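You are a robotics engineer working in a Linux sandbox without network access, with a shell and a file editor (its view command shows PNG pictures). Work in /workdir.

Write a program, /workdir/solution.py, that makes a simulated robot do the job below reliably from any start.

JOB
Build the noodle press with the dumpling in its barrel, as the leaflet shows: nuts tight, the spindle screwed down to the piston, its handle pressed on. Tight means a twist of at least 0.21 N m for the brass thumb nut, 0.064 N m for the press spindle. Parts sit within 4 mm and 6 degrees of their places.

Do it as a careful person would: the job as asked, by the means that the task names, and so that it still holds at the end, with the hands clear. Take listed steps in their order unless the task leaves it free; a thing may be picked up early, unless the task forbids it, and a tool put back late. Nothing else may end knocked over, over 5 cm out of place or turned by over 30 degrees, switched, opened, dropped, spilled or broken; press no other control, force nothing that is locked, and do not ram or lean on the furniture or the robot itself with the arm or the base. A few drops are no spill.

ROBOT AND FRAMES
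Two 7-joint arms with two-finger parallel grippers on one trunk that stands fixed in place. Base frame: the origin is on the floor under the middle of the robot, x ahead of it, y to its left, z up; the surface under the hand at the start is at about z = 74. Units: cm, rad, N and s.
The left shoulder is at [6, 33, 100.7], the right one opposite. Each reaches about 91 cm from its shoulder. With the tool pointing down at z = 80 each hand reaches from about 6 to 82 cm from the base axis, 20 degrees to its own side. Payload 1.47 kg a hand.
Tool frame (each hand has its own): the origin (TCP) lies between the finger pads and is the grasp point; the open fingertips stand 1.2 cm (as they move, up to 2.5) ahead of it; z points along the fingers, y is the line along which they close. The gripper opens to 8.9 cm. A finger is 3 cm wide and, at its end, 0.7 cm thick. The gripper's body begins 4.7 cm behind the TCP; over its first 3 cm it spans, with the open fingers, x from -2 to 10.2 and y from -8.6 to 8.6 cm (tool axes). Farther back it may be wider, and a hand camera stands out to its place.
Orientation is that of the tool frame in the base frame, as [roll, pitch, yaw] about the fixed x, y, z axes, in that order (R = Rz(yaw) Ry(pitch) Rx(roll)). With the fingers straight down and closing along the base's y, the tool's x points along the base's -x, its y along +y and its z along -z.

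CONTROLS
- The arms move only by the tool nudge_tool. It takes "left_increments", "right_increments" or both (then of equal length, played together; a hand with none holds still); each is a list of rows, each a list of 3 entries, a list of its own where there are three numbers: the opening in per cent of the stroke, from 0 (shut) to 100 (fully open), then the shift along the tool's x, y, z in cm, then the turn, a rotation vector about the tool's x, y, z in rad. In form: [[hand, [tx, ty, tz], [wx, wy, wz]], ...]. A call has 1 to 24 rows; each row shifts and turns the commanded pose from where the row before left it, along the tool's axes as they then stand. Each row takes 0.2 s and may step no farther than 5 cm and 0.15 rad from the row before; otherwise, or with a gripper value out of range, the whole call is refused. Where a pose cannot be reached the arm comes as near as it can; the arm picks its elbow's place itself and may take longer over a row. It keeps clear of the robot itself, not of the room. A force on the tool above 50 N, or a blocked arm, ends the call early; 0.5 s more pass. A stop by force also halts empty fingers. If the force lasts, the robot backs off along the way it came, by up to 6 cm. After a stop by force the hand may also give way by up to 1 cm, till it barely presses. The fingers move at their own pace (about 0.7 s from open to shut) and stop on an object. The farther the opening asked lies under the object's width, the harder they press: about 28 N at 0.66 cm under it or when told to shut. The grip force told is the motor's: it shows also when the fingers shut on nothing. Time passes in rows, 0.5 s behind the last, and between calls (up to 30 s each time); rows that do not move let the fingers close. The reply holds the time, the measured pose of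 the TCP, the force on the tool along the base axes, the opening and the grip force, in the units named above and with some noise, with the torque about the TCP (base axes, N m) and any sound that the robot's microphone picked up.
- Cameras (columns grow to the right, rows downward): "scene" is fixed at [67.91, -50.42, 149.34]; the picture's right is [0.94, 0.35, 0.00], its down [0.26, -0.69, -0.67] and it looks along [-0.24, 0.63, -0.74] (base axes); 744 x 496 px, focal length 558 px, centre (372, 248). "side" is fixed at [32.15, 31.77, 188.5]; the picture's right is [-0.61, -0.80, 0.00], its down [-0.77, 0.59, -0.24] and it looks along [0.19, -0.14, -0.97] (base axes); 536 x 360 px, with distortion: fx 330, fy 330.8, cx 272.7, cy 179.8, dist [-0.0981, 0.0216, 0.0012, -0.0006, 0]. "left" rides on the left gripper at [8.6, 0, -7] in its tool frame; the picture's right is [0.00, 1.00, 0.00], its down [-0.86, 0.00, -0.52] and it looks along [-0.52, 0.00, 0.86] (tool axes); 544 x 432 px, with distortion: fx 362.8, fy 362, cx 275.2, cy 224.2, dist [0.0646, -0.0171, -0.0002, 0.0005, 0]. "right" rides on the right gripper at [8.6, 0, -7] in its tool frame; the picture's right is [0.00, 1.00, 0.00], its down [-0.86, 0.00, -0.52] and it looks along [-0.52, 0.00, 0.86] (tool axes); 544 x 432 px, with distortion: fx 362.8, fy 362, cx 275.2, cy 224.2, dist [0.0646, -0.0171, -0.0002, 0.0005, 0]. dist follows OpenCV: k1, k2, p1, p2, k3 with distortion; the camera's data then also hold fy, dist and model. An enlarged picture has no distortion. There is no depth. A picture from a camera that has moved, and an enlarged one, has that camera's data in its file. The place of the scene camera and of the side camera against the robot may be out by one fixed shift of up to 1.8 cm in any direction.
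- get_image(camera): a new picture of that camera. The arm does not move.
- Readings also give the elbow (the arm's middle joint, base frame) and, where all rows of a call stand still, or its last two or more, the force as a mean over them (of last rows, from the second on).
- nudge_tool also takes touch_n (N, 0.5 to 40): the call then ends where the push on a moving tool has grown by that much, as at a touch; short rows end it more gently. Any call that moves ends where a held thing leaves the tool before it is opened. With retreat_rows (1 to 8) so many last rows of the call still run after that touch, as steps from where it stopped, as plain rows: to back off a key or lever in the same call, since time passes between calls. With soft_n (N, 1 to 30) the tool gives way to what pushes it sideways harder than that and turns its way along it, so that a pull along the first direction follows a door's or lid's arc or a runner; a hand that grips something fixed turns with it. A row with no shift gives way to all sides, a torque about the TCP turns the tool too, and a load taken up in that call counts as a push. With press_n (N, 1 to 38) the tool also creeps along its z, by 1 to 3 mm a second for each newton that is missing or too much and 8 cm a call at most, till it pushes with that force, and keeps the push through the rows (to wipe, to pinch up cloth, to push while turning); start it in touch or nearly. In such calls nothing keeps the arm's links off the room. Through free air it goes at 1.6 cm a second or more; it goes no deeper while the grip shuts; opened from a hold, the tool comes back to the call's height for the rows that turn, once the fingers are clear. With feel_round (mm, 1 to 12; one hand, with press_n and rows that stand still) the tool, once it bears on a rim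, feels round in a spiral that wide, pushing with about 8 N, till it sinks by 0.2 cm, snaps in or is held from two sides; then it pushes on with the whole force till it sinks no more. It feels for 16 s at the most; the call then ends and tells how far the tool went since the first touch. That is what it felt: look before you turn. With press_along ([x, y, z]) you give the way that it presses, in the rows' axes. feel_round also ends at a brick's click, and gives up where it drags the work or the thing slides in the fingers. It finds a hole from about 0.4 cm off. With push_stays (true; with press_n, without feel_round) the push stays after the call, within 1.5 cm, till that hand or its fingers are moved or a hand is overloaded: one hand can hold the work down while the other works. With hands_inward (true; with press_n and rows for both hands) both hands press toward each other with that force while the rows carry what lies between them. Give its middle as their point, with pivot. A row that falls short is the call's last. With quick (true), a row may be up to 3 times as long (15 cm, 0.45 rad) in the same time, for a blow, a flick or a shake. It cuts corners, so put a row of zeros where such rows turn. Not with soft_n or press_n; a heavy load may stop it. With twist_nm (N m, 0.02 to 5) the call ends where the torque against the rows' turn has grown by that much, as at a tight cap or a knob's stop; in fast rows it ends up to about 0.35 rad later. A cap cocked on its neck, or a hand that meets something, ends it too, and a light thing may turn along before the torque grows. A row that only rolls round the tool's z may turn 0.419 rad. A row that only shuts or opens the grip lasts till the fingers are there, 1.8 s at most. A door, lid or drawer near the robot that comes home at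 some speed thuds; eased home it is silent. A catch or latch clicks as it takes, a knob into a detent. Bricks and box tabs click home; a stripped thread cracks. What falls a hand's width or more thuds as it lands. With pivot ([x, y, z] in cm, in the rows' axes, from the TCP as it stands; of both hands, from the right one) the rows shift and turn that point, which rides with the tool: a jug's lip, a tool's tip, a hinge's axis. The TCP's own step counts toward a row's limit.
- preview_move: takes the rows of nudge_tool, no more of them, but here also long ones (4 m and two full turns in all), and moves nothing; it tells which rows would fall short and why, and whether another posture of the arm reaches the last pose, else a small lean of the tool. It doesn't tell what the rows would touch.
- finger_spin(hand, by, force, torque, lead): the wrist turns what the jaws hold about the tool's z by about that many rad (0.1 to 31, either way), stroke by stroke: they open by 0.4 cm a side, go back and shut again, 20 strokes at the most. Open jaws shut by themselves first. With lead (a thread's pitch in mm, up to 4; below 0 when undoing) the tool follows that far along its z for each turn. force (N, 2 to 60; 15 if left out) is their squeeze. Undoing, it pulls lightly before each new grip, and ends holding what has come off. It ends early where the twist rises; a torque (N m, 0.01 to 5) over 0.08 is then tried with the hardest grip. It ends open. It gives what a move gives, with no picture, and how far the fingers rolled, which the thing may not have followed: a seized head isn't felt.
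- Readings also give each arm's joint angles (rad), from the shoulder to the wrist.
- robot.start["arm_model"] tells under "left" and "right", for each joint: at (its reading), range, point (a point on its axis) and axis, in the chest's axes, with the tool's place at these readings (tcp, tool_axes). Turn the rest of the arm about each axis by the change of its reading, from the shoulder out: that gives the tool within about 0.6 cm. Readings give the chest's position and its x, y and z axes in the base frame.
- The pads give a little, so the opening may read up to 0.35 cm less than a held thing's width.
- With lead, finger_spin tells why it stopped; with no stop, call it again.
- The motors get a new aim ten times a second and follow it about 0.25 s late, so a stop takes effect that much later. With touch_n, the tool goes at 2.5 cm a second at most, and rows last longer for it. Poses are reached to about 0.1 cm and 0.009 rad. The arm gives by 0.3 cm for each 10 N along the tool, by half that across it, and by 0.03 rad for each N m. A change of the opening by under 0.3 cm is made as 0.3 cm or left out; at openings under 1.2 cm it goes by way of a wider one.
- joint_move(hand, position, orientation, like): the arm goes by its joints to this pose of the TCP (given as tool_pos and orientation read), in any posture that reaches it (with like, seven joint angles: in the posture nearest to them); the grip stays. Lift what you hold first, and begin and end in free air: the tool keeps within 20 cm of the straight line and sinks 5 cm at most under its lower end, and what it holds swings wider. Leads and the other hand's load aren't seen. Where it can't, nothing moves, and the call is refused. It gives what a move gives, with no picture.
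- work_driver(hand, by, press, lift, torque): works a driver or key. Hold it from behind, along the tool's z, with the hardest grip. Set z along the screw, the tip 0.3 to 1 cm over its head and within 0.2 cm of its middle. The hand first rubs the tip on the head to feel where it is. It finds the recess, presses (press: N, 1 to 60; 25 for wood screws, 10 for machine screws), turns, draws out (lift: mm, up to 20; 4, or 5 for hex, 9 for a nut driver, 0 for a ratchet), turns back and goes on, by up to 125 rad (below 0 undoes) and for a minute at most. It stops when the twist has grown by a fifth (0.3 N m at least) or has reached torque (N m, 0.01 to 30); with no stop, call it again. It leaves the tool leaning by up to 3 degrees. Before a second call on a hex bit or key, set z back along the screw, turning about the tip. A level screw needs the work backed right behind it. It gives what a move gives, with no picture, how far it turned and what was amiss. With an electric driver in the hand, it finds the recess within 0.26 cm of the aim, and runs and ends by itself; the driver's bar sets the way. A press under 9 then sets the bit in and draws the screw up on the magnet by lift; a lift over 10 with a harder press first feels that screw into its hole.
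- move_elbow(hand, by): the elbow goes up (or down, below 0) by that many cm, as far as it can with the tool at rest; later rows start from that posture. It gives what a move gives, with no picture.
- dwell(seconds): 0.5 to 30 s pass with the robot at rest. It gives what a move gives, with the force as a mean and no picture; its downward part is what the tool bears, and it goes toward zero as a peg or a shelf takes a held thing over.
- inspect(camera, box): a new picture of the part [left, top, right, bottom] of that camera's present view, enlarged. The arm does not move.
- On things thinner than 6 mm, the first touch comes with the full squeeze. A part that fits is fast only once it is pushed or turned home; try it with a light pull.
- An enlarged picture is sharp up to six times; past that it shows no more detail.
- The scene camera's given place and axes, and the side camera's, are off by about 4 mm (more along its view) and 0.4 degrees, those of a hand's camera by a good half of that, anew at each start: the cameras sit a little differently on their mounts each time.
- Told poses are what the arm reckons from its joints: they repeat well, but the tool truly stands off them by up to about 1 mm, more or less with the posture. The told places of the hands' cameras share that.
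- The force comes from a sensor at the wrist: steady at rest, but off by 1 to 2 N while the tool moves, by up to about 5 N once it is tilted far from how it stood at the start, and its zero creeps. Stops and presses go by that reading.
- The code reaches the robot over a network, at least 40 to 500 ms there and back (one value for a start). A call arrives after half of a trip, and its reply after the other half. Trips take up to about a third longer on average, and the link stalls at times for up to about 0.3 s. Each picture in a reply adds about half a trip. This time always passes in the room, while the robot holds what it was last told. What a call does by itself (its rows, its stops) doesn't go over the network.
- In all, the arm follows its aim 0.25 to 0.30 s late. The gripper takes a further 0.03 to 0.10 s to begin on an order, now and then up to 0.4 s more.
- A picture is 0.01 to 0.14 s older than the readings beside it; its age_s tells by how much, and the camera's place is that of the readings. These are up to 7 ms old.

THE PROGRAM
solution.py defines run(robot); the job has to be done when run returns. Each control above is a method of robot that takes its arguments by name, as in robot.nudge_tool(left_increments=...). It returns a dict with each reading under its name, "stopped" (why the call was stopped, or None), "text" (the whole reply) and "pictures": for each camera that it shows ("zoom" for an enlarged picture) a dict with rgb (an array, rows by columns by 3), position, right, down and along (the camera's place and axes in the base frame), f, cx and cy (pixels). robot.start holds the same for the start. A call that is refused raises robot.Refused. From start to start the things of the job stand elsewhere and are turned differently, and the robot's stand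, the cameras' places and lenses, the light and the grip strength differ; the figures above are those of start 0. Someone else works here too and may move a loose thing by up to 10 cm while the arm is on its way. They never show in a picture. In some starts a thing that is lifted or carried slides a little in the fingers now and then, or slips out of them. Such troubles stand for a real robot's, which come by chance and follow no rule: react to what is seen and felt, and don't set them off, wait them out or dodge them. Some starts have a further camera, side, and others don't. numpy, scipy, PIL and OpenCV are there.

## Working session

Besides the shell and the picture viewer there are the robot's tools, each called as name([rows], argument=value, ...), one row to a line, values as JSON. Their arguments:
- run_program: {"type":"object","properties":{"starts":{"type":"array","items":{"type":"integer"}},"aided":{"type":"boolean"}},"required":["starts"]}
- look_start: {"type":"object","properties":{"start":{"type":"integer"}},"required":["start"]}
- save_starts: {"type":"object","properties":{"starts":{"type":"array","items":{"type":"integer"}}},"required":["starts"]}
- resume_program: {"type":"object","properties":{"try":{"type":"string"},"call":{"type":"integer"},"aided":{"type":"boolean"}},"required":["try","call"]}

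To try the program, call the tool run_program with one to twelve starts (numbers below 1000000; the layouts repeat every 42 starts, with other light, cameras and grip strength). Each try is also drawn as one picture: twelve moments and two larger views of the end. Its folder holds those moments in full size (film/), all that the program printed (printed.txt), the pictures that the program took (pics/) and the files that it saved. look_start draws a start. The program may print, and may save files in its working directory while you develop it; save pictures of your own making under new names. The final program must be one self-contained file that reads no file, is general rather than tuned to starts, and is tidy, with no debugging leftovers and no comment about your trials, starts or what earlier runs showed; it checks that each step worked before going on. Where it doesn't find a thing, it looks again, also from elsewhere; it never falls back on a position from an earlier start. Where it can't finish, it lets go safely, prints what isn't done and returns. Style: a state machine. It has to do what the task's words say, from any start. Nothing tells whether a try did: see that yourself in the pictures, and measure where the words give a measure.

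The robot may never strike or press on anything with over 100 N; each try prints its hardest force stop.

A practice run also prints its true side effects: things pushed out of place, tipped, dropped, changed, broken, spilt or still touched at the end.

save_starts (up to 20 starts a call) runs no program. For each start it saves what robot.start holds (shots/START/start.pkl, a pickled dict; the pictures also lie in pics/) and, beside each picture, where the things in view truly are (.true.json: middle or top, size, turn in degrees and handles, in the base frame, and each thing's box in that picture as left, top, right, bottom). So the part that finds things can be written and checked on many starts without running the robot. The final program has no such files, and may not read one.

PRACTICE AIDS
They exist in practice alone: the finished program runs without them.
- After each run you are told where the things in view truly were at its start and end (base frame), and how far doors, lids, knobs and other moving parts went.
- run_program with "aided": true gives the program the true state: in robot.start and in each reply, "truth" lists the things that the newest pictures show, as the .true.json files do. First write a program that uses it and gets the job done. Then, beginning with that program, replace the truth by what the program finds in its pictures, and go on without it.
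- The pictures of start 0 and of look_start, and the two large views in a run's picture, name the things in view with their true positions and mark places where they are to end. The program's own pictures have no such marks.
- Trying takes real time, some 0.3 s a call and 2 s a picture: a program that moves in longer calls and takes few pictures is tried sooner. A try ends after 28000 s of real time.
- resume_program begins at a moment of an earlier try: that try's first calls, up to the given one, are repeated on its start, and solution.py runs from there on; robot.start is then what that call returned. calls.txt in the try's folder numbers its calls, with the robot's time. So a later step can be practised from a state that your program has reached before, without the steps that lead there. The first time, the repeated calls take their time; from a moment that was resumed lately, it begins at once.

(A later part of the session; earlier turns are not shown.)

```bash
cd /workdir && cat src/d_arm.py src/e_plan.py
```

```text
# -------------------------------------------------------------------------------- arms

STROKE = 8.89   # the fingers' widest opening
STILL = [0.0, 0.0, 0.0]


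class Trouble(Exception):
    """Something did not go as planned."""


class NoWay(Trouble):
    """A hand cannot get to a pose without coming too near to something."""


class Link:
    """The robot, its latest readings and the sounds that it has heard."""

    def __init__(self, robot):
        self.robot, self.reply, self.heard = robot, robot.start, set()

    def call(self, control, **arguments):
        try:
            reply = getattr(self.robot, control)(**arguments)
        except self.robot.Refused as refusal:
            raise Trouble(f"{control} was refused: {refusal}") from refusal
        for sounds in re.findall(r"heard: (.*)", reply["text"]):
            self.heard.update(re.findall(r"\w+", sounds))
        self.reply = {**self.reply, "stopped": None, **reply}
        return self.reply


class Arm:
    """One arm with its hand, its camera and the part that it holds."""

    def __init__(self, link, hand):
        self.link, self.hand, self.side = link, hand, 1 if hand == "left" else -1
        start = link.robot.start
        chest, model = Pose(start["chest position"], np.array(start["chest axes"]).T), start["arm_model"][hand]
        self.zero, self.pivots = np.array(model["at"]), chest(model["point"])
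        self.axes = np.array(model["axis"]) @ chest.R.T / norm(model["axis"], axis=1, keepdims=True)
        self.tool = chest @ Pose(model["tcp"], np.array(model["tool_axes"]).T)
        self.shoulder = self.pivots[0]
        self.parking = Pose([*(self.shoulder + polar(46, self.side * 0.6))[:2], 110], tool_axes(self.side * 0.6))
        self.mount = np.zeros(6)    # the correction of the camera's pose
        self.asked = STROKE
        self.load = None            # the held Body
        self.hold = None            # and its pose in the tool frame
        self.last_view = self.view()

    def reading(self, name):
        return self.link.reply[f"{self.hand}_{name}"]

    @property
    def pose(self):
        return Pose(self.reading("tool_pos"), Rotation.from_euler("xyz", self.reading("orientation")).as_matrix())

    @property
    def width(self):
        return self.reading("width")

    def azimuth(self, point):
        return heading(point - self.shoulder)

    def turn(self, pose):
        """The side that the camera is on, from straight away from the shoulder."""
        return wrap(Pose(R=pose.R * [1, -1, -1]).yaw - self.azimuth(pose.p))

    def joints(self, poses):
        """Joint angles with the elbow up for tool poses; not a number where there are none."""
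        p, R = np.array([pose.p for pose in poses]), np.array([pose.R for pose in poses])
        q = np.array([[-self.side * self.azimuth(pose.p), 0.2, 0, 1.8, 0, 1.2, self.side * self.turn(pose)]
                      for pose in poses])
        for _ in range(16):
            turned, shift, lines = np.tile(np.eye(3), (len(q), 1, 1)), np.zeros((len(q), 3)), []
            for pivot, axis, angles in zip(self.pivots, self.axes, (q - self.zero).T):
                pivot, axis = turned @ pivot + shift, turned @ axis
                spin = rot(axis * angles[:, None])
                turned, shift = spin @ turned, np.einsum("nij,nj->ni", spin, shift - pivot) + pivot
                lines.append((pivot, axis))
            reached = turned @ self.tool.p + shift
            error = np.c_[(p - reached) / 30, rotvec(R @ (turned @ self.tool.R).transpose(0, 2, 1))]
            solved = norm(error, axis=1) < 0.004
            if solved.all():
                break
            rates = np.stack([np.c_[np.cross(axis, reached - pivot) / 30, axis] for pivot, axis in lines], 1)
            rates[:, 2] = 0
            change = np.linalg.solve(rates @ rates.transpose(0, 2, 1) + 3e-4 * np.eye(7), rates @ error[..., None])
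            q += change[..., 0] / np.maximum(1, np.abs(change).max(1) / 0.4)
        return np.where(solved[:, None], q, np.nan)

    def slack(self, poses):
        """How far the joints stay from awkward angles at tool poses; below zero where they do not."""
        q = self.joints(poses).T
        return np.nan_to_num(np.min([q[3] - 0.62, 1.5 - np.abs(q[4]), q[5] - 0.2, 2.75 - np.abs(q[6])], 0), nan=-1)

    def between(self, a, b, step=4.0):
        """Poses from a to b, a row apart, turning the way round that the wrist can."""
        yaw = self.turn(b) - self.turn(a) + wrap(self.azimuth(b.p) - self.azimuth(a.p))
        rest = rotvec(a.R.T @ rot(-yaw * UP) @ b.R)
        count = max(1, math.ceil(max(norm(b.p - a.p) / step, (abs(yaw) + norm(rest)) / 0.14)))
        return [Pose(a.p + t * (b.p - a.p), rot(t * yaw * UP) @ a.R @ rot(t * rest))
                for t in np.arange(1, count + 1) / count]

    def call(self, control, **arguments):
        """Works a control, keeps track of the load, and tells whether the call was cut short."""
        reply = self.link.call(control, **arguments)
        if self.load:
            self.load.pose = self.pose @ self.hold
        return bool(reply["stopped"])

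    def nudge(self, steps, **options):
        """Plays (shift, turn) steps; tells whether they were cut short."""
        rows = [[100 * self.asked / STROKE, list(map(float, shift)), list(map(float, turn))] for shift, turn in steps]
        return any(self.call("nudge_tool", **{f"{self.hand}_increments": rows[k:k + 24]}, **options)
                   for k in range(0, len(rows), 24))

    def follow(self, poses, **options):
        steps = [a.inverse() @ b for a, b in zip([self.pose, *poses], poses)]
        return self.nudge([(step.p, rotvec(step.R)) for step in steps], **options)

    def move(self, *goals, step=4.0, **options):
        """Goes through the goals in straight lines, and makes sure that it got there."""
        stops = [self.pose, *goals]
        stopped = self.follow([pose for a, b in zip(stops, goals) for pose in self.between(a, b, step)], **options)
        for _ in range(2):
            miss = self.pose.inverse() @ goals[-1]
            if norm(miss.p) < 0.25 and norm(rotvec(miss.R)) < 0.02:
                return
            if stopped or norm(miss.p) > 4:
                break
            stopped = self.follow(self.between(self.pose, goals[-1], 1.0))
        if stopped or norm(miss.p) > 1:
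            raise Trouble(f"the {self.hand} hand fell short: {self.link.reply['stopped']}")

    def creep(self, shift, touch, step):
        """Shifts the hand until it meets a force; tells whether it did."""
        return self.follow(self.between(self.pose, self.pose + shift, step), touch_n=touch)

    def press_down(self, force):
        self.nudge([(STILL, STILL)] * 12, press_n=force, press_along=(-UP @ self.pose.R).tolist())

    def grip(self, width):
        self.asked = min(max(float(width), 0.0), STROKE)
        self.nudge([(STILL, STILL)])

    def take(self, body):
        self.load, self.hold = body, self.pose.inverse() @ body.pose

    def unwind(self):
        """Goes to the parking place by the joints, which brings the elbow up."""
        self.move(self.pose + max(0, self.parking.p[2] - self.pose.p[2]) * UP)
        self.call("joint_move", hand=self.hand, position=self.parking.p.tolist(),
                  orientation=Rotation.from_matrix(self.parking.R).as_euler("xyz").tolist(),
                  like=self.joints([self.parking])[0].tolist())

    def view(self):
        """The view in the latest reply."""
        return View(self.link.reply["pictures"][self.hand], self.pose, self.width, self.mount)

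    def look(self):
        self.call("get_image", camera=self.hand)
        self.last_view = self.view()
        return self.last_view

    def viewpoint(self, target, turn, lean, distance):
        """The tool pose from which the camera looks at target."""
        R = tool_axes(self.azimuth(target) + rad(turn), rad(lean))
        return Pose(target - R @ (CAMERA + distance * SIGHT), R)


# ---------------------------------------------------------------------------- planning

SAFE = 2.2   # the gap that a travelling hand keeps to everything
IN_HOLDERS = ("leg", "spindle")


class Scene:
    """What is known to stand on the table."""

    def __init__(self):
        self.trays = []
        self.loose = []     # parts that are still to be built in
        self.press = []     # the foot, and the parts on it in their order
        self.holders = []

    @property
    def bodies(self):
        return self.loose + self.press + self.holders

    def built(self, kind):
        return [body for body in self.press if body.kind == kind]

    def depth(self, points):
        """How far inside a tray points lie."""
        return np.max([tray.depth(points) for tray in self.trays], 0)

    def is_free(self, body, gap):
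        """Whether a body keeps that gap to all else that is known; below zero they may touch."""
        others = self.loose + self.press + ([] if body.kind in (*IN_HOLDERS, "sleeve") else self.holders)
        return all(norm(a.middle - b.middle) > 1 and a.shape.distance(a.pose.local(b.skin)).min() > gap
                   for other in others if other is not body
                   and norm(other.middle - body.middle) < 25 for a, b in ((body, other), (other, body)))

    def obstacles(self, *but):
        """Points on all but some bodies, on the trays' rims, and on the leaflet that leans behind them."""
        points = [body.skin for body in self.bodies if body not in but]
        for tray in self.trays:
            sheet = grid((15, 0), (15, 40), 2.0, 0).reshape(-1, 3)
            sheet = np.c_[tray.half[0] + 2.5 + 0.45 * sheet[:, 0], sheet[:, 1], TABLE + sheet[:, 0]]
            points += [tray.rim, tray.pose(sheet)]
        return np.concatenate(points or [np.zeros((1, 3))])

    def guides(self, step):
        """The bodies that the step's next part goes on or in."""
        guides, number = self.built(step.guide), len(self.built(step.kind))
        return guides[number:number + 1] if len(guides) == step.count else guides

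    def place(self, step):
        """Where the step's next part is let go."""
        foot, guides = self.press[0].pose, self.guides(step)
        middle, yaw = np.mean([guide.top for guide in guides], 0), foot.yaw
        if step.kind == "leg":
            taken = [round(heading(foot.local(leg.pose.p)) / THIRD) % 3 for leg in self.built("leg")]
            socket = min({0, 1, 2}.difference(taken))
            middle, yaw = foot(CORNERS[socket]), yaw + socket * THIRD
        elif len(guides) == 3:
            yaw += np.mean([wrap(heading(leg.top - middle) - yaw, THIRD) for leg in guides])
        return upright([*middle[:2], foot.p[2] + step.seat], yaw)

    def aims(self, step):
        """The points of the guides that the step's next part meets first."""
        points = np.concatenate([guide.skin for guide in self.guides(step)])
        gaps = SHAPES[step.kind].distance((self.place(step) + step.entry * UP).local(points))
        return points[gaps < gaps.min() + 0.5] + 0.1 * UP

    def spots(self, part):
        """Free places on the trays where a part can be put down, nearest to the press first."""
        places = np.concatenate([tray.pose(grid((0, 0), tray.half - part.shape.radius - 2, 2.5, TRAY).reshape(-1, 3))
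                                 for tray in self.trays])
        for body in self.bodies:
            if body is not part:
                places = places[norm((places - body.middle)[:, :2], axis=1) > body.shape.radius + part.shape.radius + 3]
        return sorted(places, key=lambda place: norm(place - self.press[0].pose.p))


def clearance(points, tool, width):
    """The gap between a hand and the nearest of some points, up to 3 cm."""
    boxes, local = hand_boxes(width), tool.local(points)
    local = local[((local > boxes.min((0, 1)) - 3) & (local < boxes.max((0, 1)) + 3)).all(1)]
    outside = np.maximum(boxes[:, 0, None] - local, local - boxes[:, 1, None])
    return norm(np.maximum(outside, 0), axis=-1).min(initial=3.0)


def lowest(tool, width):
    """The height of a hand's lowest corner."""
    boxes = hand_boxes(width)
    return tool.p[2] + (boxes * tool.R[2]).min(1).sum(1).min()


def room(arm, points, tool):
    """The gap round a hand and its load at a tool pose, up to 3 cm."""
    gaps = [clearance(points, tool, arm.width), lowest(tool, arm.width) - TRAY]
    if arm.load:
        shape, pose = arm.load.shape, tool @ arm.hold
        local = pose.local(points)
        local = local[((local > shape.skin.min(0) - 3) & (local < shape.skin.max(0) + 3)).all(1)]
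        gaps += [shape.distance(local).min(initial=3.0), pose(shape.skin)[:, 2].min() - TRAY]
    return min(gaps)


def lookout(arm, tools, aims, scene):
    """The tool pose from which a hand sees the most of some points, the earlier ones preferred."""
    points, others = scene.obstacles(arm.load), [body for body in scene.press if body is not arm.load]
    best = (-math.inf, None)
    for k, (tool, slack) in enumerate(zip(tools, arm.slack(tools))):
        if slack > 0 and room(arm, points, tool) > SAFE:
            load = [Body(arm.load.kind, tool @ arm.hold)] if arm.load else []
            worth = visible(aims, arm.last_view.at(tool), others + load).mean() - 0.2 * k / len(tools)
            best = max(best, (worth, tool), key=first)
    return best[1]


def route(arm, goal, scene):
    """Poses that take an arm and its load up, across and down to goal, clear of everything."""
    start, gap = arm.pose, functools.partial(room, arm, scene.obstacles(arm.load))

    @functools.cache
    def passable(a, b, margin):
        poses = [a, *arm.between(a, b, 1.8 * margin)]
        if norm((a.p - b.p)[:2]) < 1 and norm(rotvec(a.R.T @ b.R)) < 0.1:
            margin = min(gap(a), gap(b), margin) - 0.4
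        return all(gap(pose) >= margin for pose in poses) and (arm.slack(poses[1:]) > -0.15).all()

    rises = (0, 2, 5, 9, 13, 18, 24)
    line = arm.between(start, goal, 1.0)
    middle = line[len(line) // 2]
    inward = polar(1, arm.azimuth(middle.p) + math.pi)
    vias = [[middle + pull * inward + (z - middle.p[2]) * UP] for pull in (0, 10, 20) for z in (96, 102, 107, 113)]
    ways = [[up, *via, over, goal] for up, via, over in itertools.product(
        [start + rise * UP for rise in rises], [[], *vias], [goal + rise * UP for rise in rises])]
    ways.sort(key=lambda way: norm(np.diff([pose.p for pose in [start, *way]], axis=0), axis=1).sum())
    for margin, way in itertools.product((SAFE, SAFE / 2), ways):
        if all(passable(a, b, margin) for a, b in zip([start, *way], way)):
            return way
    raise NoWay(f"the {arm.hand} hand finds no free way")


@dataclass
class Grasp:
    """A tool pose in a part's frame. Grasps of one family hold the part alike."""
    pose: Pose
    lean: float
    facing: float
    family: tuple
    back: float     # how far along its axis the hand comes in

    def near(self, pose):
        """The tool pose before the hand comes in on a part in that pose."""
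        return pose @ self.pose @ Pose(-self.back * UP)


def grasps(step, leans):
    """The ways to hold a step's part."""
    shape, reach = SHAPES[step.kind], fingertip(step.width)
    period = 90 if step.kind == "leg" else round(math.degrees(shape.period)) or 15
    facings = {"plate": range(30, 360, 60), "handle": (90, 270)}.get(step.kind, range(0, 360, 15))
    inset = min(1.5, (shape.height - step.tips) / 2)
    for lean, facing in itertools.product(leans, facings):
        R = tool_axes(rad(facing), rad(lean))
        pads = (step.tips - inset * R[2, 2] + 1.5 * abs(R[2, 0])) * UP
        if step.kind == "plate":
            pads = pads + polar(3.93, rad(facing + (90 if facing % 120 == 90 else -90)))
        elif step.kind == "dish":
            R = tool_axes(rad(facing), roll=-math.copysign(DISH_WALL, lean))
            pads = polar(4.26, heading(-R[:, 2]), step.tips) - inset * R[:, 2]
        yield Grasp(Pose(pads - (reach - inset) * R[:, 2], R), lean, rad(facing), (lean, facing % period), step.back)


def side_grasps(step, lying, turn):
    """The ways to hold a part that lies in that pose, such that the hand can tip it up by turn degrees."""
    height = SHAPES[step.kind].height
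    for facing, lean, aside in itertools.product((0, 180), range(-35, 56, 10), (0, 0.6, -0.6, 1.25, -1.25)):
        R = tool_axes(rad(facing), rad(lean))
        pads = lying((step.tips + height) / 2 * UP) + aside * R[:, 0]
        depth = min((height - step.tips) / 2, (pads[2] - 1.5 * abs(R[2, 0]) - 0.2) / -R[2, 2])
        if depth > 0.2 and -35 <= lean + (-turn if facing else turn) <= 55:
            tool = Pose(pads + (depth - fingertip(step.width)) * R[:, 2], R)
            cost = abs(lean) / 60 + 0.4 * abs(aside) + 2 * max(0.5 - depth, 0)
            yield cost, Grasp(lying.inverse() @ tool, lean, 0.0, (facing, lean), step.back)


def efforts(arm, step, tools, points, above):
    """How hard it is for an arm to come in to tool poses and to rise that far; infinite where it cannot."""
    ways, costs = [[tool, tool @ Pose(-step.back * UP), tool + above * UP] for tool in tools], []
    for (tool, near, _), slack in zip(ways, arm.slack(sum(ways, [])).reshape(-1, 3).min(1)):
        gap = min(clearance(points, each, step.opening) for each in (tool, near)) if slack > 0 else 0
        cost = (3 * max(0.5 - slack, 0) + 2 * max(1.2 - gap, 0) - 0.2 * gap
                + 0.15 * abs(arm.turn(tool)) + 0.01 * norm(tool.p - arm.shoulder))
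        costs.append(cost if gap > 0.15 else math.inf)
    return np.array(costs)


def easiest(arm, step, pose, points, above):
    """For each family, the arm's easiest (cost, grasp) on a part in a pose, also when that far above it."""
    options, best = list(grasps(step, step.leans)), {}
    for grasp, cost in zip(options, efforts(arm, step, [pose @ grasp.pose for grasp in options], points, above)):
        cost += abs(grasp.lean) / 30
        if cost < best.get(grasp.family, (math.inf,))[0]:
            best[grasp.family] = (cost, grasp)
    return best


@dataclass(eq=False)
class Plan:
    """An arm takes a part with one grasp, so that it has the other where it lets go."""
    arm: Arm
    take: Grasp
    put: Grasp
    spot: Pose = None   # where the part is put down; None: it goes on the press

    def tool(self, place):
        """The tool pose that brings the held part to a place."""
        return place @ upright(yaw=self.put.facing - self.take.facing) @ self.arm.hold.inverse()


def bad_luck(failed, arm, family):
    """The cost of trying again what has failed."""
    return 0.4 * sum(plan.arm is arm and plan.take.family == family for plan in failed)


def plan_for(arms, step, part, scene, failed):
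    """The easiest way to get a part to the press, by way of a free spot if no arm reaches both."""
    def pairs(takes, puts):
        return [(takes[arm][family][0] + puts[arm][family][0] + bad_luck(failed, arm, family),
                 arm, takes[arm][family][1], puts[arm][family][1])
                for arm in takes for family in takes[arm].keys() & puts[arm].keys()]

    def options(pose, above):
        return {arm: easiest(arm, step, pose, points, above) for arm in arms}

    points, place = scene.obstacles(part, *scene.built("barrel")), scene.place(step)
    over = max(body.top[2] for body in scene.press) + SAFE - place.p[2] if step.kind != "leg" else 6
    takes, puts = options(part.pose, 6), options(place, over)
    if direct := pairs(takes, puts):
        return Plan(*min(direct, key=first)[1:])
    for spot in scene.spots(part)[:40:2] if step.kind not in IN_HOLDERS else ():
        spot = upright(spot, part.pose.yaw)
        there = options(spot, 6)
        if pairs(there, puts) and (relays := pairs(takes, there)):
            return Plan(*min(relays, key=first)[1:], spot)
    raise Trouble(f"no hand can bring the {step.kind} to the press")


def plan_righting(arms, step, part, scene, failed):
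    """The easiest way to put a toppled part down so that it falls upright, else to lay it handier.

    One that is upside down is first laid on its side.
    """
    tilt, places, around = part.pose.tilt, scene.spots(part), np.arange(12) * math.pi / 6
    lying, (tip, spins) = part.shape.resting(tilt), (90, around) if tilt > 2.8 else (70, [0.0])
    part.pose = Pose(part.pose.p, rot(heading(part.pose.R[:, 2]) * UP) @ lying.R)
    stands = [upright(place, yaw) for place in places[::len(places) // 16 + 1] for yaw in around]
    here, there = scene.obstacles(), scene.obstacles(part)
    handy = min(side_grasps(step, lying, tip), key=first)[1]
    for turn in (tip, 0) if stands else ():
        spots, options = [stand @ part.shape.resting(tilt - rad(turn)) for stand in stands], []
        for arm, (cost, put) in itertools.product(arms, side_grasps(step, lying, turn)):
            takes = [replace(put, pose=upright(yaw=spin) @ put.pose, facing=spin) for spin in spins]
            taking = efforts(arm, step, [part.pose @ take.pose for take in takes], here, 6)
            cost += max(TRAY - lowest(spots[0] @ put.pose, step.width), 0) + bad_luck(failed, arm, put.family)
            options.append((cost + taking.min(), arm, takes[taking.argmin()], put))
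        for _, arm, take, put in sorted((each for each in options if each[0] < math.inf), key=first)[:8]:
            putting = sum(efforts(arm, step, [spot @ grasp.pose for spot in spots], there, 6)
                          for grasp in ([put] if turn else [put, handy]))
            if putting.min() < math.inf:
                return Plan(arm, take, put, spots[putting.argmin()])
    raise Trouble(f"no hand can stand the {step.kind} up again")


def plan_strokes(arms, step, pose, points):
    """The arm that turns a threaded part the farthest in a stroke, and its grasps from start to end."""
    for lean in (0, 5, 10, 15):
        runs = []
        for arm in arms:
            options = sorted(grasps(step, [lean]), key=lambda grasp: -arm.turn(pose @ grasp.pose))
            tools = [pose @ grasp.pose for grasp in options]
            slacks = np.minimum(arm.slack(tools), arm.slack([grasp.near(pose) for grasp in options]))
            usable = [slack > 0 and clearance(points, tool, step.opening) > 0.5 for slack, tool in zip(slacks, tools)]
            runs += [(arm, [grasp for _, grasp in run])
                     for good, run in itertools.groupby(zip(usable, options), first) if good]
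        arm, run = max(runs, key=lambda each: len(each[1]), default=(None, []))
        if len(run) > 5:
            return arm, run
    raise Trouble(f"no hand can turn the {step.kind}")
```

```bash
cd /workdir && sed -n 1,330p src/f_job.py
```

```text
# ----------------------------------------------------------------------------- the job

MOUNT_PLAY = np.array([0.3, 0.3, 0.3, 0.006, 0.006, 0.006])
PATIENCE = 7    # troubles with one part before the job is given up


class State(enum.Enum):
    SURVEY = enum.auto()        # find the trays and all parts
    CHOOSE = enum.auto()        # pick the next part, the hand and the grasp
    REACH = enum.auto()         # bring the hand up to the part
    GRASP = enum.auto()         # take it and lift it
    PUT_DOWN = enum.auto()      # stand it on a tray, to be taken anew
    ALIGN = enum.auto()         # carry it to the press and line it up
    SEAT = enum.auto()          # lower it into its place
    RELEASE = enum.auto()       # let go and draw back
    CHECK = enum.auto()         # see that it sits where it should
    SCREW = enum.auto()         # turn it tight
    PRESS = enum.auto()         # press it on from above
    RECOVER = enum.auto()       # get clear after trouble
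    SEARCH = enum.auto()        # find a part that is not where it was
    FIND_PRESS = enum.auto()    # find the press where it has been moved
    GAUGE = enum.auto()         # feel how far a long part has slid in the fingers
    FINISH = enum.auto()
    GIVE_UP = enum.auto()
    END = enum.auto()


class Job:
    """The state machine: each state is the method of its name, which returns the next state."""

    def __init__(self, robot):
        self.link = Link(robot)
        self.arms = [Arm(self.link, hand) for hand in ("right", "left")]
        self.arm = None         # the one at work; the other is parked
        self.scene = Scene()
        self.todo = [step for step in LEAFLET for _ in range(step.count)]
        self.part = self.plan = None
        self.origin = None      # where the held part was taken
        self.failed = []        # the plans that ran into trouble with this part, once for each trouble

    @property
    def step(self):
        return self.todo[0]

    def run(self, state=State.SURVEY):
        while state is not State.END:
            try:
                state = self.enter(state)
            except Trouble as trouble:
                print(f"{self.step.kind if self.todo else 'at the end'}: {trouble}")
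                self.failed.append(self.plan)
                if state in (State.FINISH, State.GIVE_UP):
                    state = State.END
                elif state is State.SURVEY or len(self.failed) > PATIENCE + 1:
                    state = State.GIVE_UP
                else:
                    state = State.RECOVER

    def enter(self, state):
        return getattr(self, state.name.lower())()

    # ------------------------------------------------------------------ moving and looking

    def park(self, arm):
        if norm(arm.pose.p - arm.parking.p) > 2:
            arm.move(*route(arm, arm.parking, self.scene))

    def travel(self, arm, goal, **options):
        """Moves a hand to goal round everything, with the other one out of the way."""
        if arm is not self.arm:
            if self.arm:
                self.park(self.arm)
            self.arm = arm
        if abs(arm.reading("joint angles")[2]) > 0.9 and not arm.load and norm(goal.p - arm.pose.p) > 15:
            self.park(arm)
            arm.unwind()
        arm.move(*route(arm, goal, self.scene), **options)

    def look_from(self, arm, tool):
        """The views from a tool pose: one, or none if there is no such pose or no way to it."""
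        with contextlib.suppress(NoWay):
            if tool:
                self.travel(arm, tool)
                return [arm.look()]
        return []

    def look_round(self, arm, target, stations):
        """Views of target from (turn, lean, distance) stations, or from this side of those out of reach."""
        views, points = [], self.scene.obstacles(arm.load)
        for turn, lean, distance in stations:
            tools = (arm.viewpoint(target, turn, lean, distance), arm.viewpoint(target, turn / 2, 40, distance))
            usable = (tool for tool in tools if arm.slack([tool])[0] > 0 and room(arm, points, tool) > SAFE)
            views += self.look_from(arm, next(usable, None))
        return views

    def see_press(self, views):
        """Corrects the press's pose as this hand sees it; tells whether it is there."""
        return follow_sliding(views, self.scene.press, 0.2, 5, self.scene.loose) > 0

    # ------------------------------------------------------------------------------ survey

    def survey(self):
        views = {arm: [arm.last_view] for arm in self.arms}
        for arm in self.arms:
            arm.unwind()
        for arm, y in zip(self.arms + self.arms[1:], (-20, 20, 58)):
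            views[arm] += self.look_round(arm, np.array([52, y, TRAY]), [(0, 22, 44)])
        rounds = [[(95, 0, 45), (-95, 0, 45), (0, 30, 40)], [(50, 15, 41), (-50, 15, 41), (140, 0, 45)]]
        for stations in rounds:
            trays = find_trays(sum(views.values(), []), (54, 18), (40, 76))
            for arm in self.arms if trays else ():
                tray = min(trays, key=lambda tray: abs(tray.pose.p[1] - 40 * arm.side))
                views[arm] += self.look_round(arm, tray.pose(TRAY * UP), stations)
            self.take_stock(views)
            if not self.missing():
                return State.CHOOSE
        raise Trouble("not found: " + ", ".join(self.missing()))

    def surveyor(self, point):
        """The arm on whose side of the trays' middle a point lies; the left one has the foot, too."""
        return self.arms[int(point[1] > np.mean([tray.pose.p[1] for tray in self.scene.trays]) - 9)]

    def missing(self):
        found = [body.kind for body in self.scene.bodies]
        return [kind for kind, count in [("foot", 1)] + [(step.kind, step.count) for step in LEAFLET]
                if found.count(kind) < count]

    def take_stock(self, views):
        """Finds the trays and the parts in both hands' views, and corrects the cameras' poses by them."""
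        scene, every = self.scene, sum(views.values(), [])
        scene.loose, scene.press, scene.holders = [], [], []
        for kinds, reach in ((("foot", "dish", "plate", "cup", "barrel", "dumpling", "piston", "yoke", "nut"), 0.7),
                             (("leg", "sleeve", "spindle", "handle"), 0.3)):
            scene.trays = find_trays(every, (54, 18), (40, 76))
            if not scene.trays:
                return
            found = [each for kind in kinds for each in self.candidates(every, kind, (54, 18), (34, 70))]
            for score, body in sorted(found, key=first, reverse=True):
                if score > FAINT and body.kind in self.missing() and scene.is_free(body, 0.15):
                    (scene.press if body.kind == "foot" else scene.loose).append(body)
            for arm in self.arms:
                own = [Group([body], [0.5, 0.5, 0, 0, 0, 0.05 * bool(body.shape.period)])
                       for body in scene.bodies if self.surveyor(body.pose.p) is arm]
                arm.mount = fit(views[arm], own, reach, scene.bodies, MOUNT_PLAY)
        for body in scene.press:
            body.pose = upright(body.pose.p, wrap(body.pose.yaw, THIRD))
        for body in scene.loose:
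            if body.kind in (*IN_HOLDERS, "sleeve"):
                scene.holders.append(Body("holder", upright([*body.pose.p[:2], TRAY])))

    def candidates(self, views, kind, centre, span, anywhere=False, tilt=0):
        """Places where the views show a part standing: the foot on the table, the others on the trays."""
        def floor(places):
            depth, tray = self.scene.depth(places), TRAY + 0.1 * (kind in IN_HOLDERS)
            if anywhere:
                on_foot = norm((places - self.scene.press[0].pose.p)[:, :2], axis=1) < 9
                return np.select([depth > 0, on_foot], [tray, TABLE + STEPS["dish"].seat], TABLE)
            return np.where(depth < -5, TABLE, np.nan) if kind == "foot" else np.where(depth > 1, tray, np.nan)

        most = 4 + (STEPS[kind].count if kind in STEPS else -2)
        found = search(views, kind, SHAPES[kind].resting(rad(tilt)), centre, span, floor, most, self.scene.bodies)
        for _, body in found if kind in IN_HOLDERS else ():
            body.pose = upright(body.pose.p, max(self.scene.trays, key=lambda tray: tray.depth(body.pose.p)).pose.yaw)
        return found

    # --------------------------------------------------------------------- fetching a part

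    def choose(self):
        if not self.todo:
            return State.FINISH
        if self.part not in self.scene.loose:
            self.part = min((body for body in self.scene.loose if body.kind == self.step.kind),
                            key=lambda body: norm(body.pose.p - self.scene.press[0].pose.p))
        planner = plan_righting if self.part.is_toppled else plan_for
        self.plan = planner(self.arms, self.step, self.part, self.scene, list(filter(None, self.failed)))
        return State.REACH

    def reach(self):
        arm, part, scene = self.plan.arm, self.part, self.scene
        arm.grip(self.step.opening)
        for height, step in ((3, 0.3), (0, 0.15)):
            self.travel(arm, self.plan.take.near(part.pose) + height * UP)
            seen = follow_sliding([arm.look()], [part], step, 4, scene.loose + scene.press)
            if seen <= (FAINT if part.kind in IN_HOLDERS or part.is_toppled else CLEAR):
                raise Trouble("it is not where it was")
        return State.GRASP

    def come_in(self, grasp):
        """Brings the open fingers round the part, feeling for anything in their way."""
        arm, near, goal = self.arm, grasp.near(self.part.pose), self.part.pose @ grasp.pose
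        arm.follow([near, *arm.between(near, goal, 0.5)], touch_n=7)
        if norm(arm.pose.p - goal.p) > 0.3:
            raise Trouble("the fingers met something on their way in")

    def is_held(self):
        """Whether the part is between the fingers: by the feel, or by sight if it is too soft for that."""
        arm, step = self.arm, self.step
        if abs(arm.width - step.width) > 0.3 + 0.15 * step.width:
            return False
        return arm.reading("gripper_force") > 0.55 or step.kind == "dumpling" and is_pale([arm.look()], self.part, 80)

    def check_hold(self):
        if not self.is_held():
            raise Trouble("it is not in the fingers")

    def grasp(self):
        arm, self.origin = self.arm, self.part.pose
        self.come_in(self.plan.take)
        arm.grip(self.step.squeeze)
        self.check_hold()
        arm.take(self.part)
        arm.hold.p[1] = self.plan.take.pose.inverse().p[1]
        arm.move(arm.pose + 3.5 * UP, step=0.8)
        self.check_hold()
        return State.PUT_DOWN if self.plan.spot else State.ALIGN

    def see_load(self):
        """Takes a view, and corrects the held part's pose by it: it may have slid down or along the pads."""
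        self.check_hold()
        arm, view = self.arm, self.arm.look()
        if self.step.kind == "dumpling":    # squeezed, it no longer has its drawn shape
            return view
        along = polar(1, heading(arm.pose.R[:, 1]) + math.pi / 2)
        slides = [Pose(shift * along) for shift in np.arange(-1.6, 1.7, 0.2)]
        slides += [Pose(-shift * UP) for shift in np.arange(0.2, 2.7, 0.15) if not self.step.probes]
        play = [0.2, 0.1, 0.1, 0.03, 0.02, 0.003] if self.step.kind == "dish" else [0.2, 0.05, 0.03, 0.003, 0.02, 0.003]
        before = arm.load.pose.R
        track([view], [arm.load], arm.pose, play, slides, 0.2, 0.1, self.scene.press)
        if self.step.kind == "leg" and norm(rotvec(before.T @ arm.load.pose.R)) < 0.022:
            arm.load.pose = Pose(arm.load.pose.p, before)   # seen from above, so small a tilt is unsure
        arm.take(arm.load)
        return view

    def put_down(self):
        arm, part, spot = self.arm, self.part, self.plan.spot
        self.travel(arm, self.plan.tool(spot) + 4.5 * UP)
        self.see_load()
        arm.move(self.plan.tool(spot) + 3.1 * UP)
        arm.creep(-3.6 * UP, 5, 0.15)
        self.let_go()
        if not part.is_toppled:
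            part.pose = upright(part.pose.p, part.pose.yaw)
        part.pose = part.pose + (spot(part.shape.skin)[:, 2].min() - part.skin[:, 2].min()) * UP
        self.failed.append(None)
        return State.CHOOSE if len(self.failed) <= PATIENCE else State.GIVE_UP

    def let_go(self):
        """Opens the fingers and draws them back along their axis."""
        arm = self.arm
        arm.load, arm.asked = None, self.step.opening
        arm.nudge([(STILL, STILL)] * 2 + [(-self.step.back / 4 * UP, STILL)] * 4)

    # ---------------------------------------------------------------------- building it in

    def gap(self):
        """How far the part is above its place."""
        return self.part.pose.p[2] - self.scene.place(self.step).p[2]

    def hover(self, height, aside=Pose()):
        """The tool pose that holds the part that far above where it meets its guide."""
        return self.plan.tool(self.scene.place(self.step) @ aside) + (self.step.entry + height) * UP

    def lower(self, gap, touch, pace):
        """Lowers the held part to that gap, or until it meets that force."""
        if self.gap() > gap:
            self.arm.creep((gap - self.gap()) * UP, touch, pace)
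        self.check_hold()

    def see_place(self, view):
        """Corrects the poses of the press and of the part's guides; tells whether the press is there."""
        if not self.see_press([view]):
            return False
        guides, frame = self.scene.guides(self.step), upright(self.scene.press[0].pose.p)
        if guides[0].kind != "foot":
            fit([view], [Group(guides, [0.05, 0.05, 0, 0, 0, 0.002], frame)], 0.25, self.scene.bodies)
        return True

    def align(self):
        arm, scene, hover = self.arm, self.scene, self.hover(3.5)
        shifts = sorted(itertools.product((0, -3), (0, 3, -3, 6, -6), (0, 3)), key=norm)
        tools = [hover + (hover.R @ [x, y, 0] * [1, 1, 0] + z * UP) for x, y, z in shifts]
        self.travel(arm, lookout(arm, tools, scene.aims(self.step), scene) or hover)
        if not self.see_place(self.see_load()):
            return State.FIND_PRESS
        self.travel(arm, self.hover(0.9), step=0.4, touch_n=7)
        view = self.see_load()
        if visible(scene.aims(self.step), view, scene.bodies).mean() > 0.2 and not self.see_place(view):
            raise Trouble("the press does not show")
        return State.SEAT

    def seat(self):
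        arm, step = self.arm, self.step
        inside = max(step.entry - 0.9, 0)
        tries = [Pose(), *(Pose(polar(0.16, k * math.pi / 3)) for k in (0, 3, 1, 4, 2, 5))]
        if step.kind in ("leg", "plate", "yoke"):
            tries += [upright(yaw=side * (0.07 if step.kind == "leg" else 0.02)) for side in (1, -1)]
        elif step.kind == "handle":
            tries += [Pose(polar(0.3, k * math.pi / 5)) for k in range(10)]
        self.link.heard.clear()
        for aside in tries:
            if not arm.follow([self.hover(1.1, aside), self.hover(0.5, aside)], touch_n=7):
                self.lower(inside - 0.1, 5, 0.1)
            self.check_hold()
            if self.gap() < (step.entry + inside) / 2:
                break
        else:
            raise Trouble("it does not go in")
        for _ in range(3):
            if self.gap() > 1:
                self.lower(0.7, 10, 0.5)
        for depth, push in [(0.6 + push / 30, push) for push in step.pushes] or [(0, 4)]:
            self.lower(-depth, push, 0.1)
            if self.gap() < 0.25:
                break
        if not -0.45 < self.gap() < min(max(step.entry - 0.9, 0.45), 2.6):
            raise Trouble("it does not come to rest in its place")
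        if step.kind == "leg":
            self.free_peg()
        return State.RELEASE

    def free_peg(self):
        """Turns a leg's square peg to one end of its play and back to the middle, where it does not bind."""
        arm, axis = self.arm, upright(self.part.pose.p)
        arm.follow([axis @ upright(-0.2 * UP, angle) @ axis.inverse() @ arm.pose
                    for angle in (0, 0.1, 0.1, 0.055, 0.055, 0.055)])

    def release(self):
        scene, part = self.scene, self.part
```

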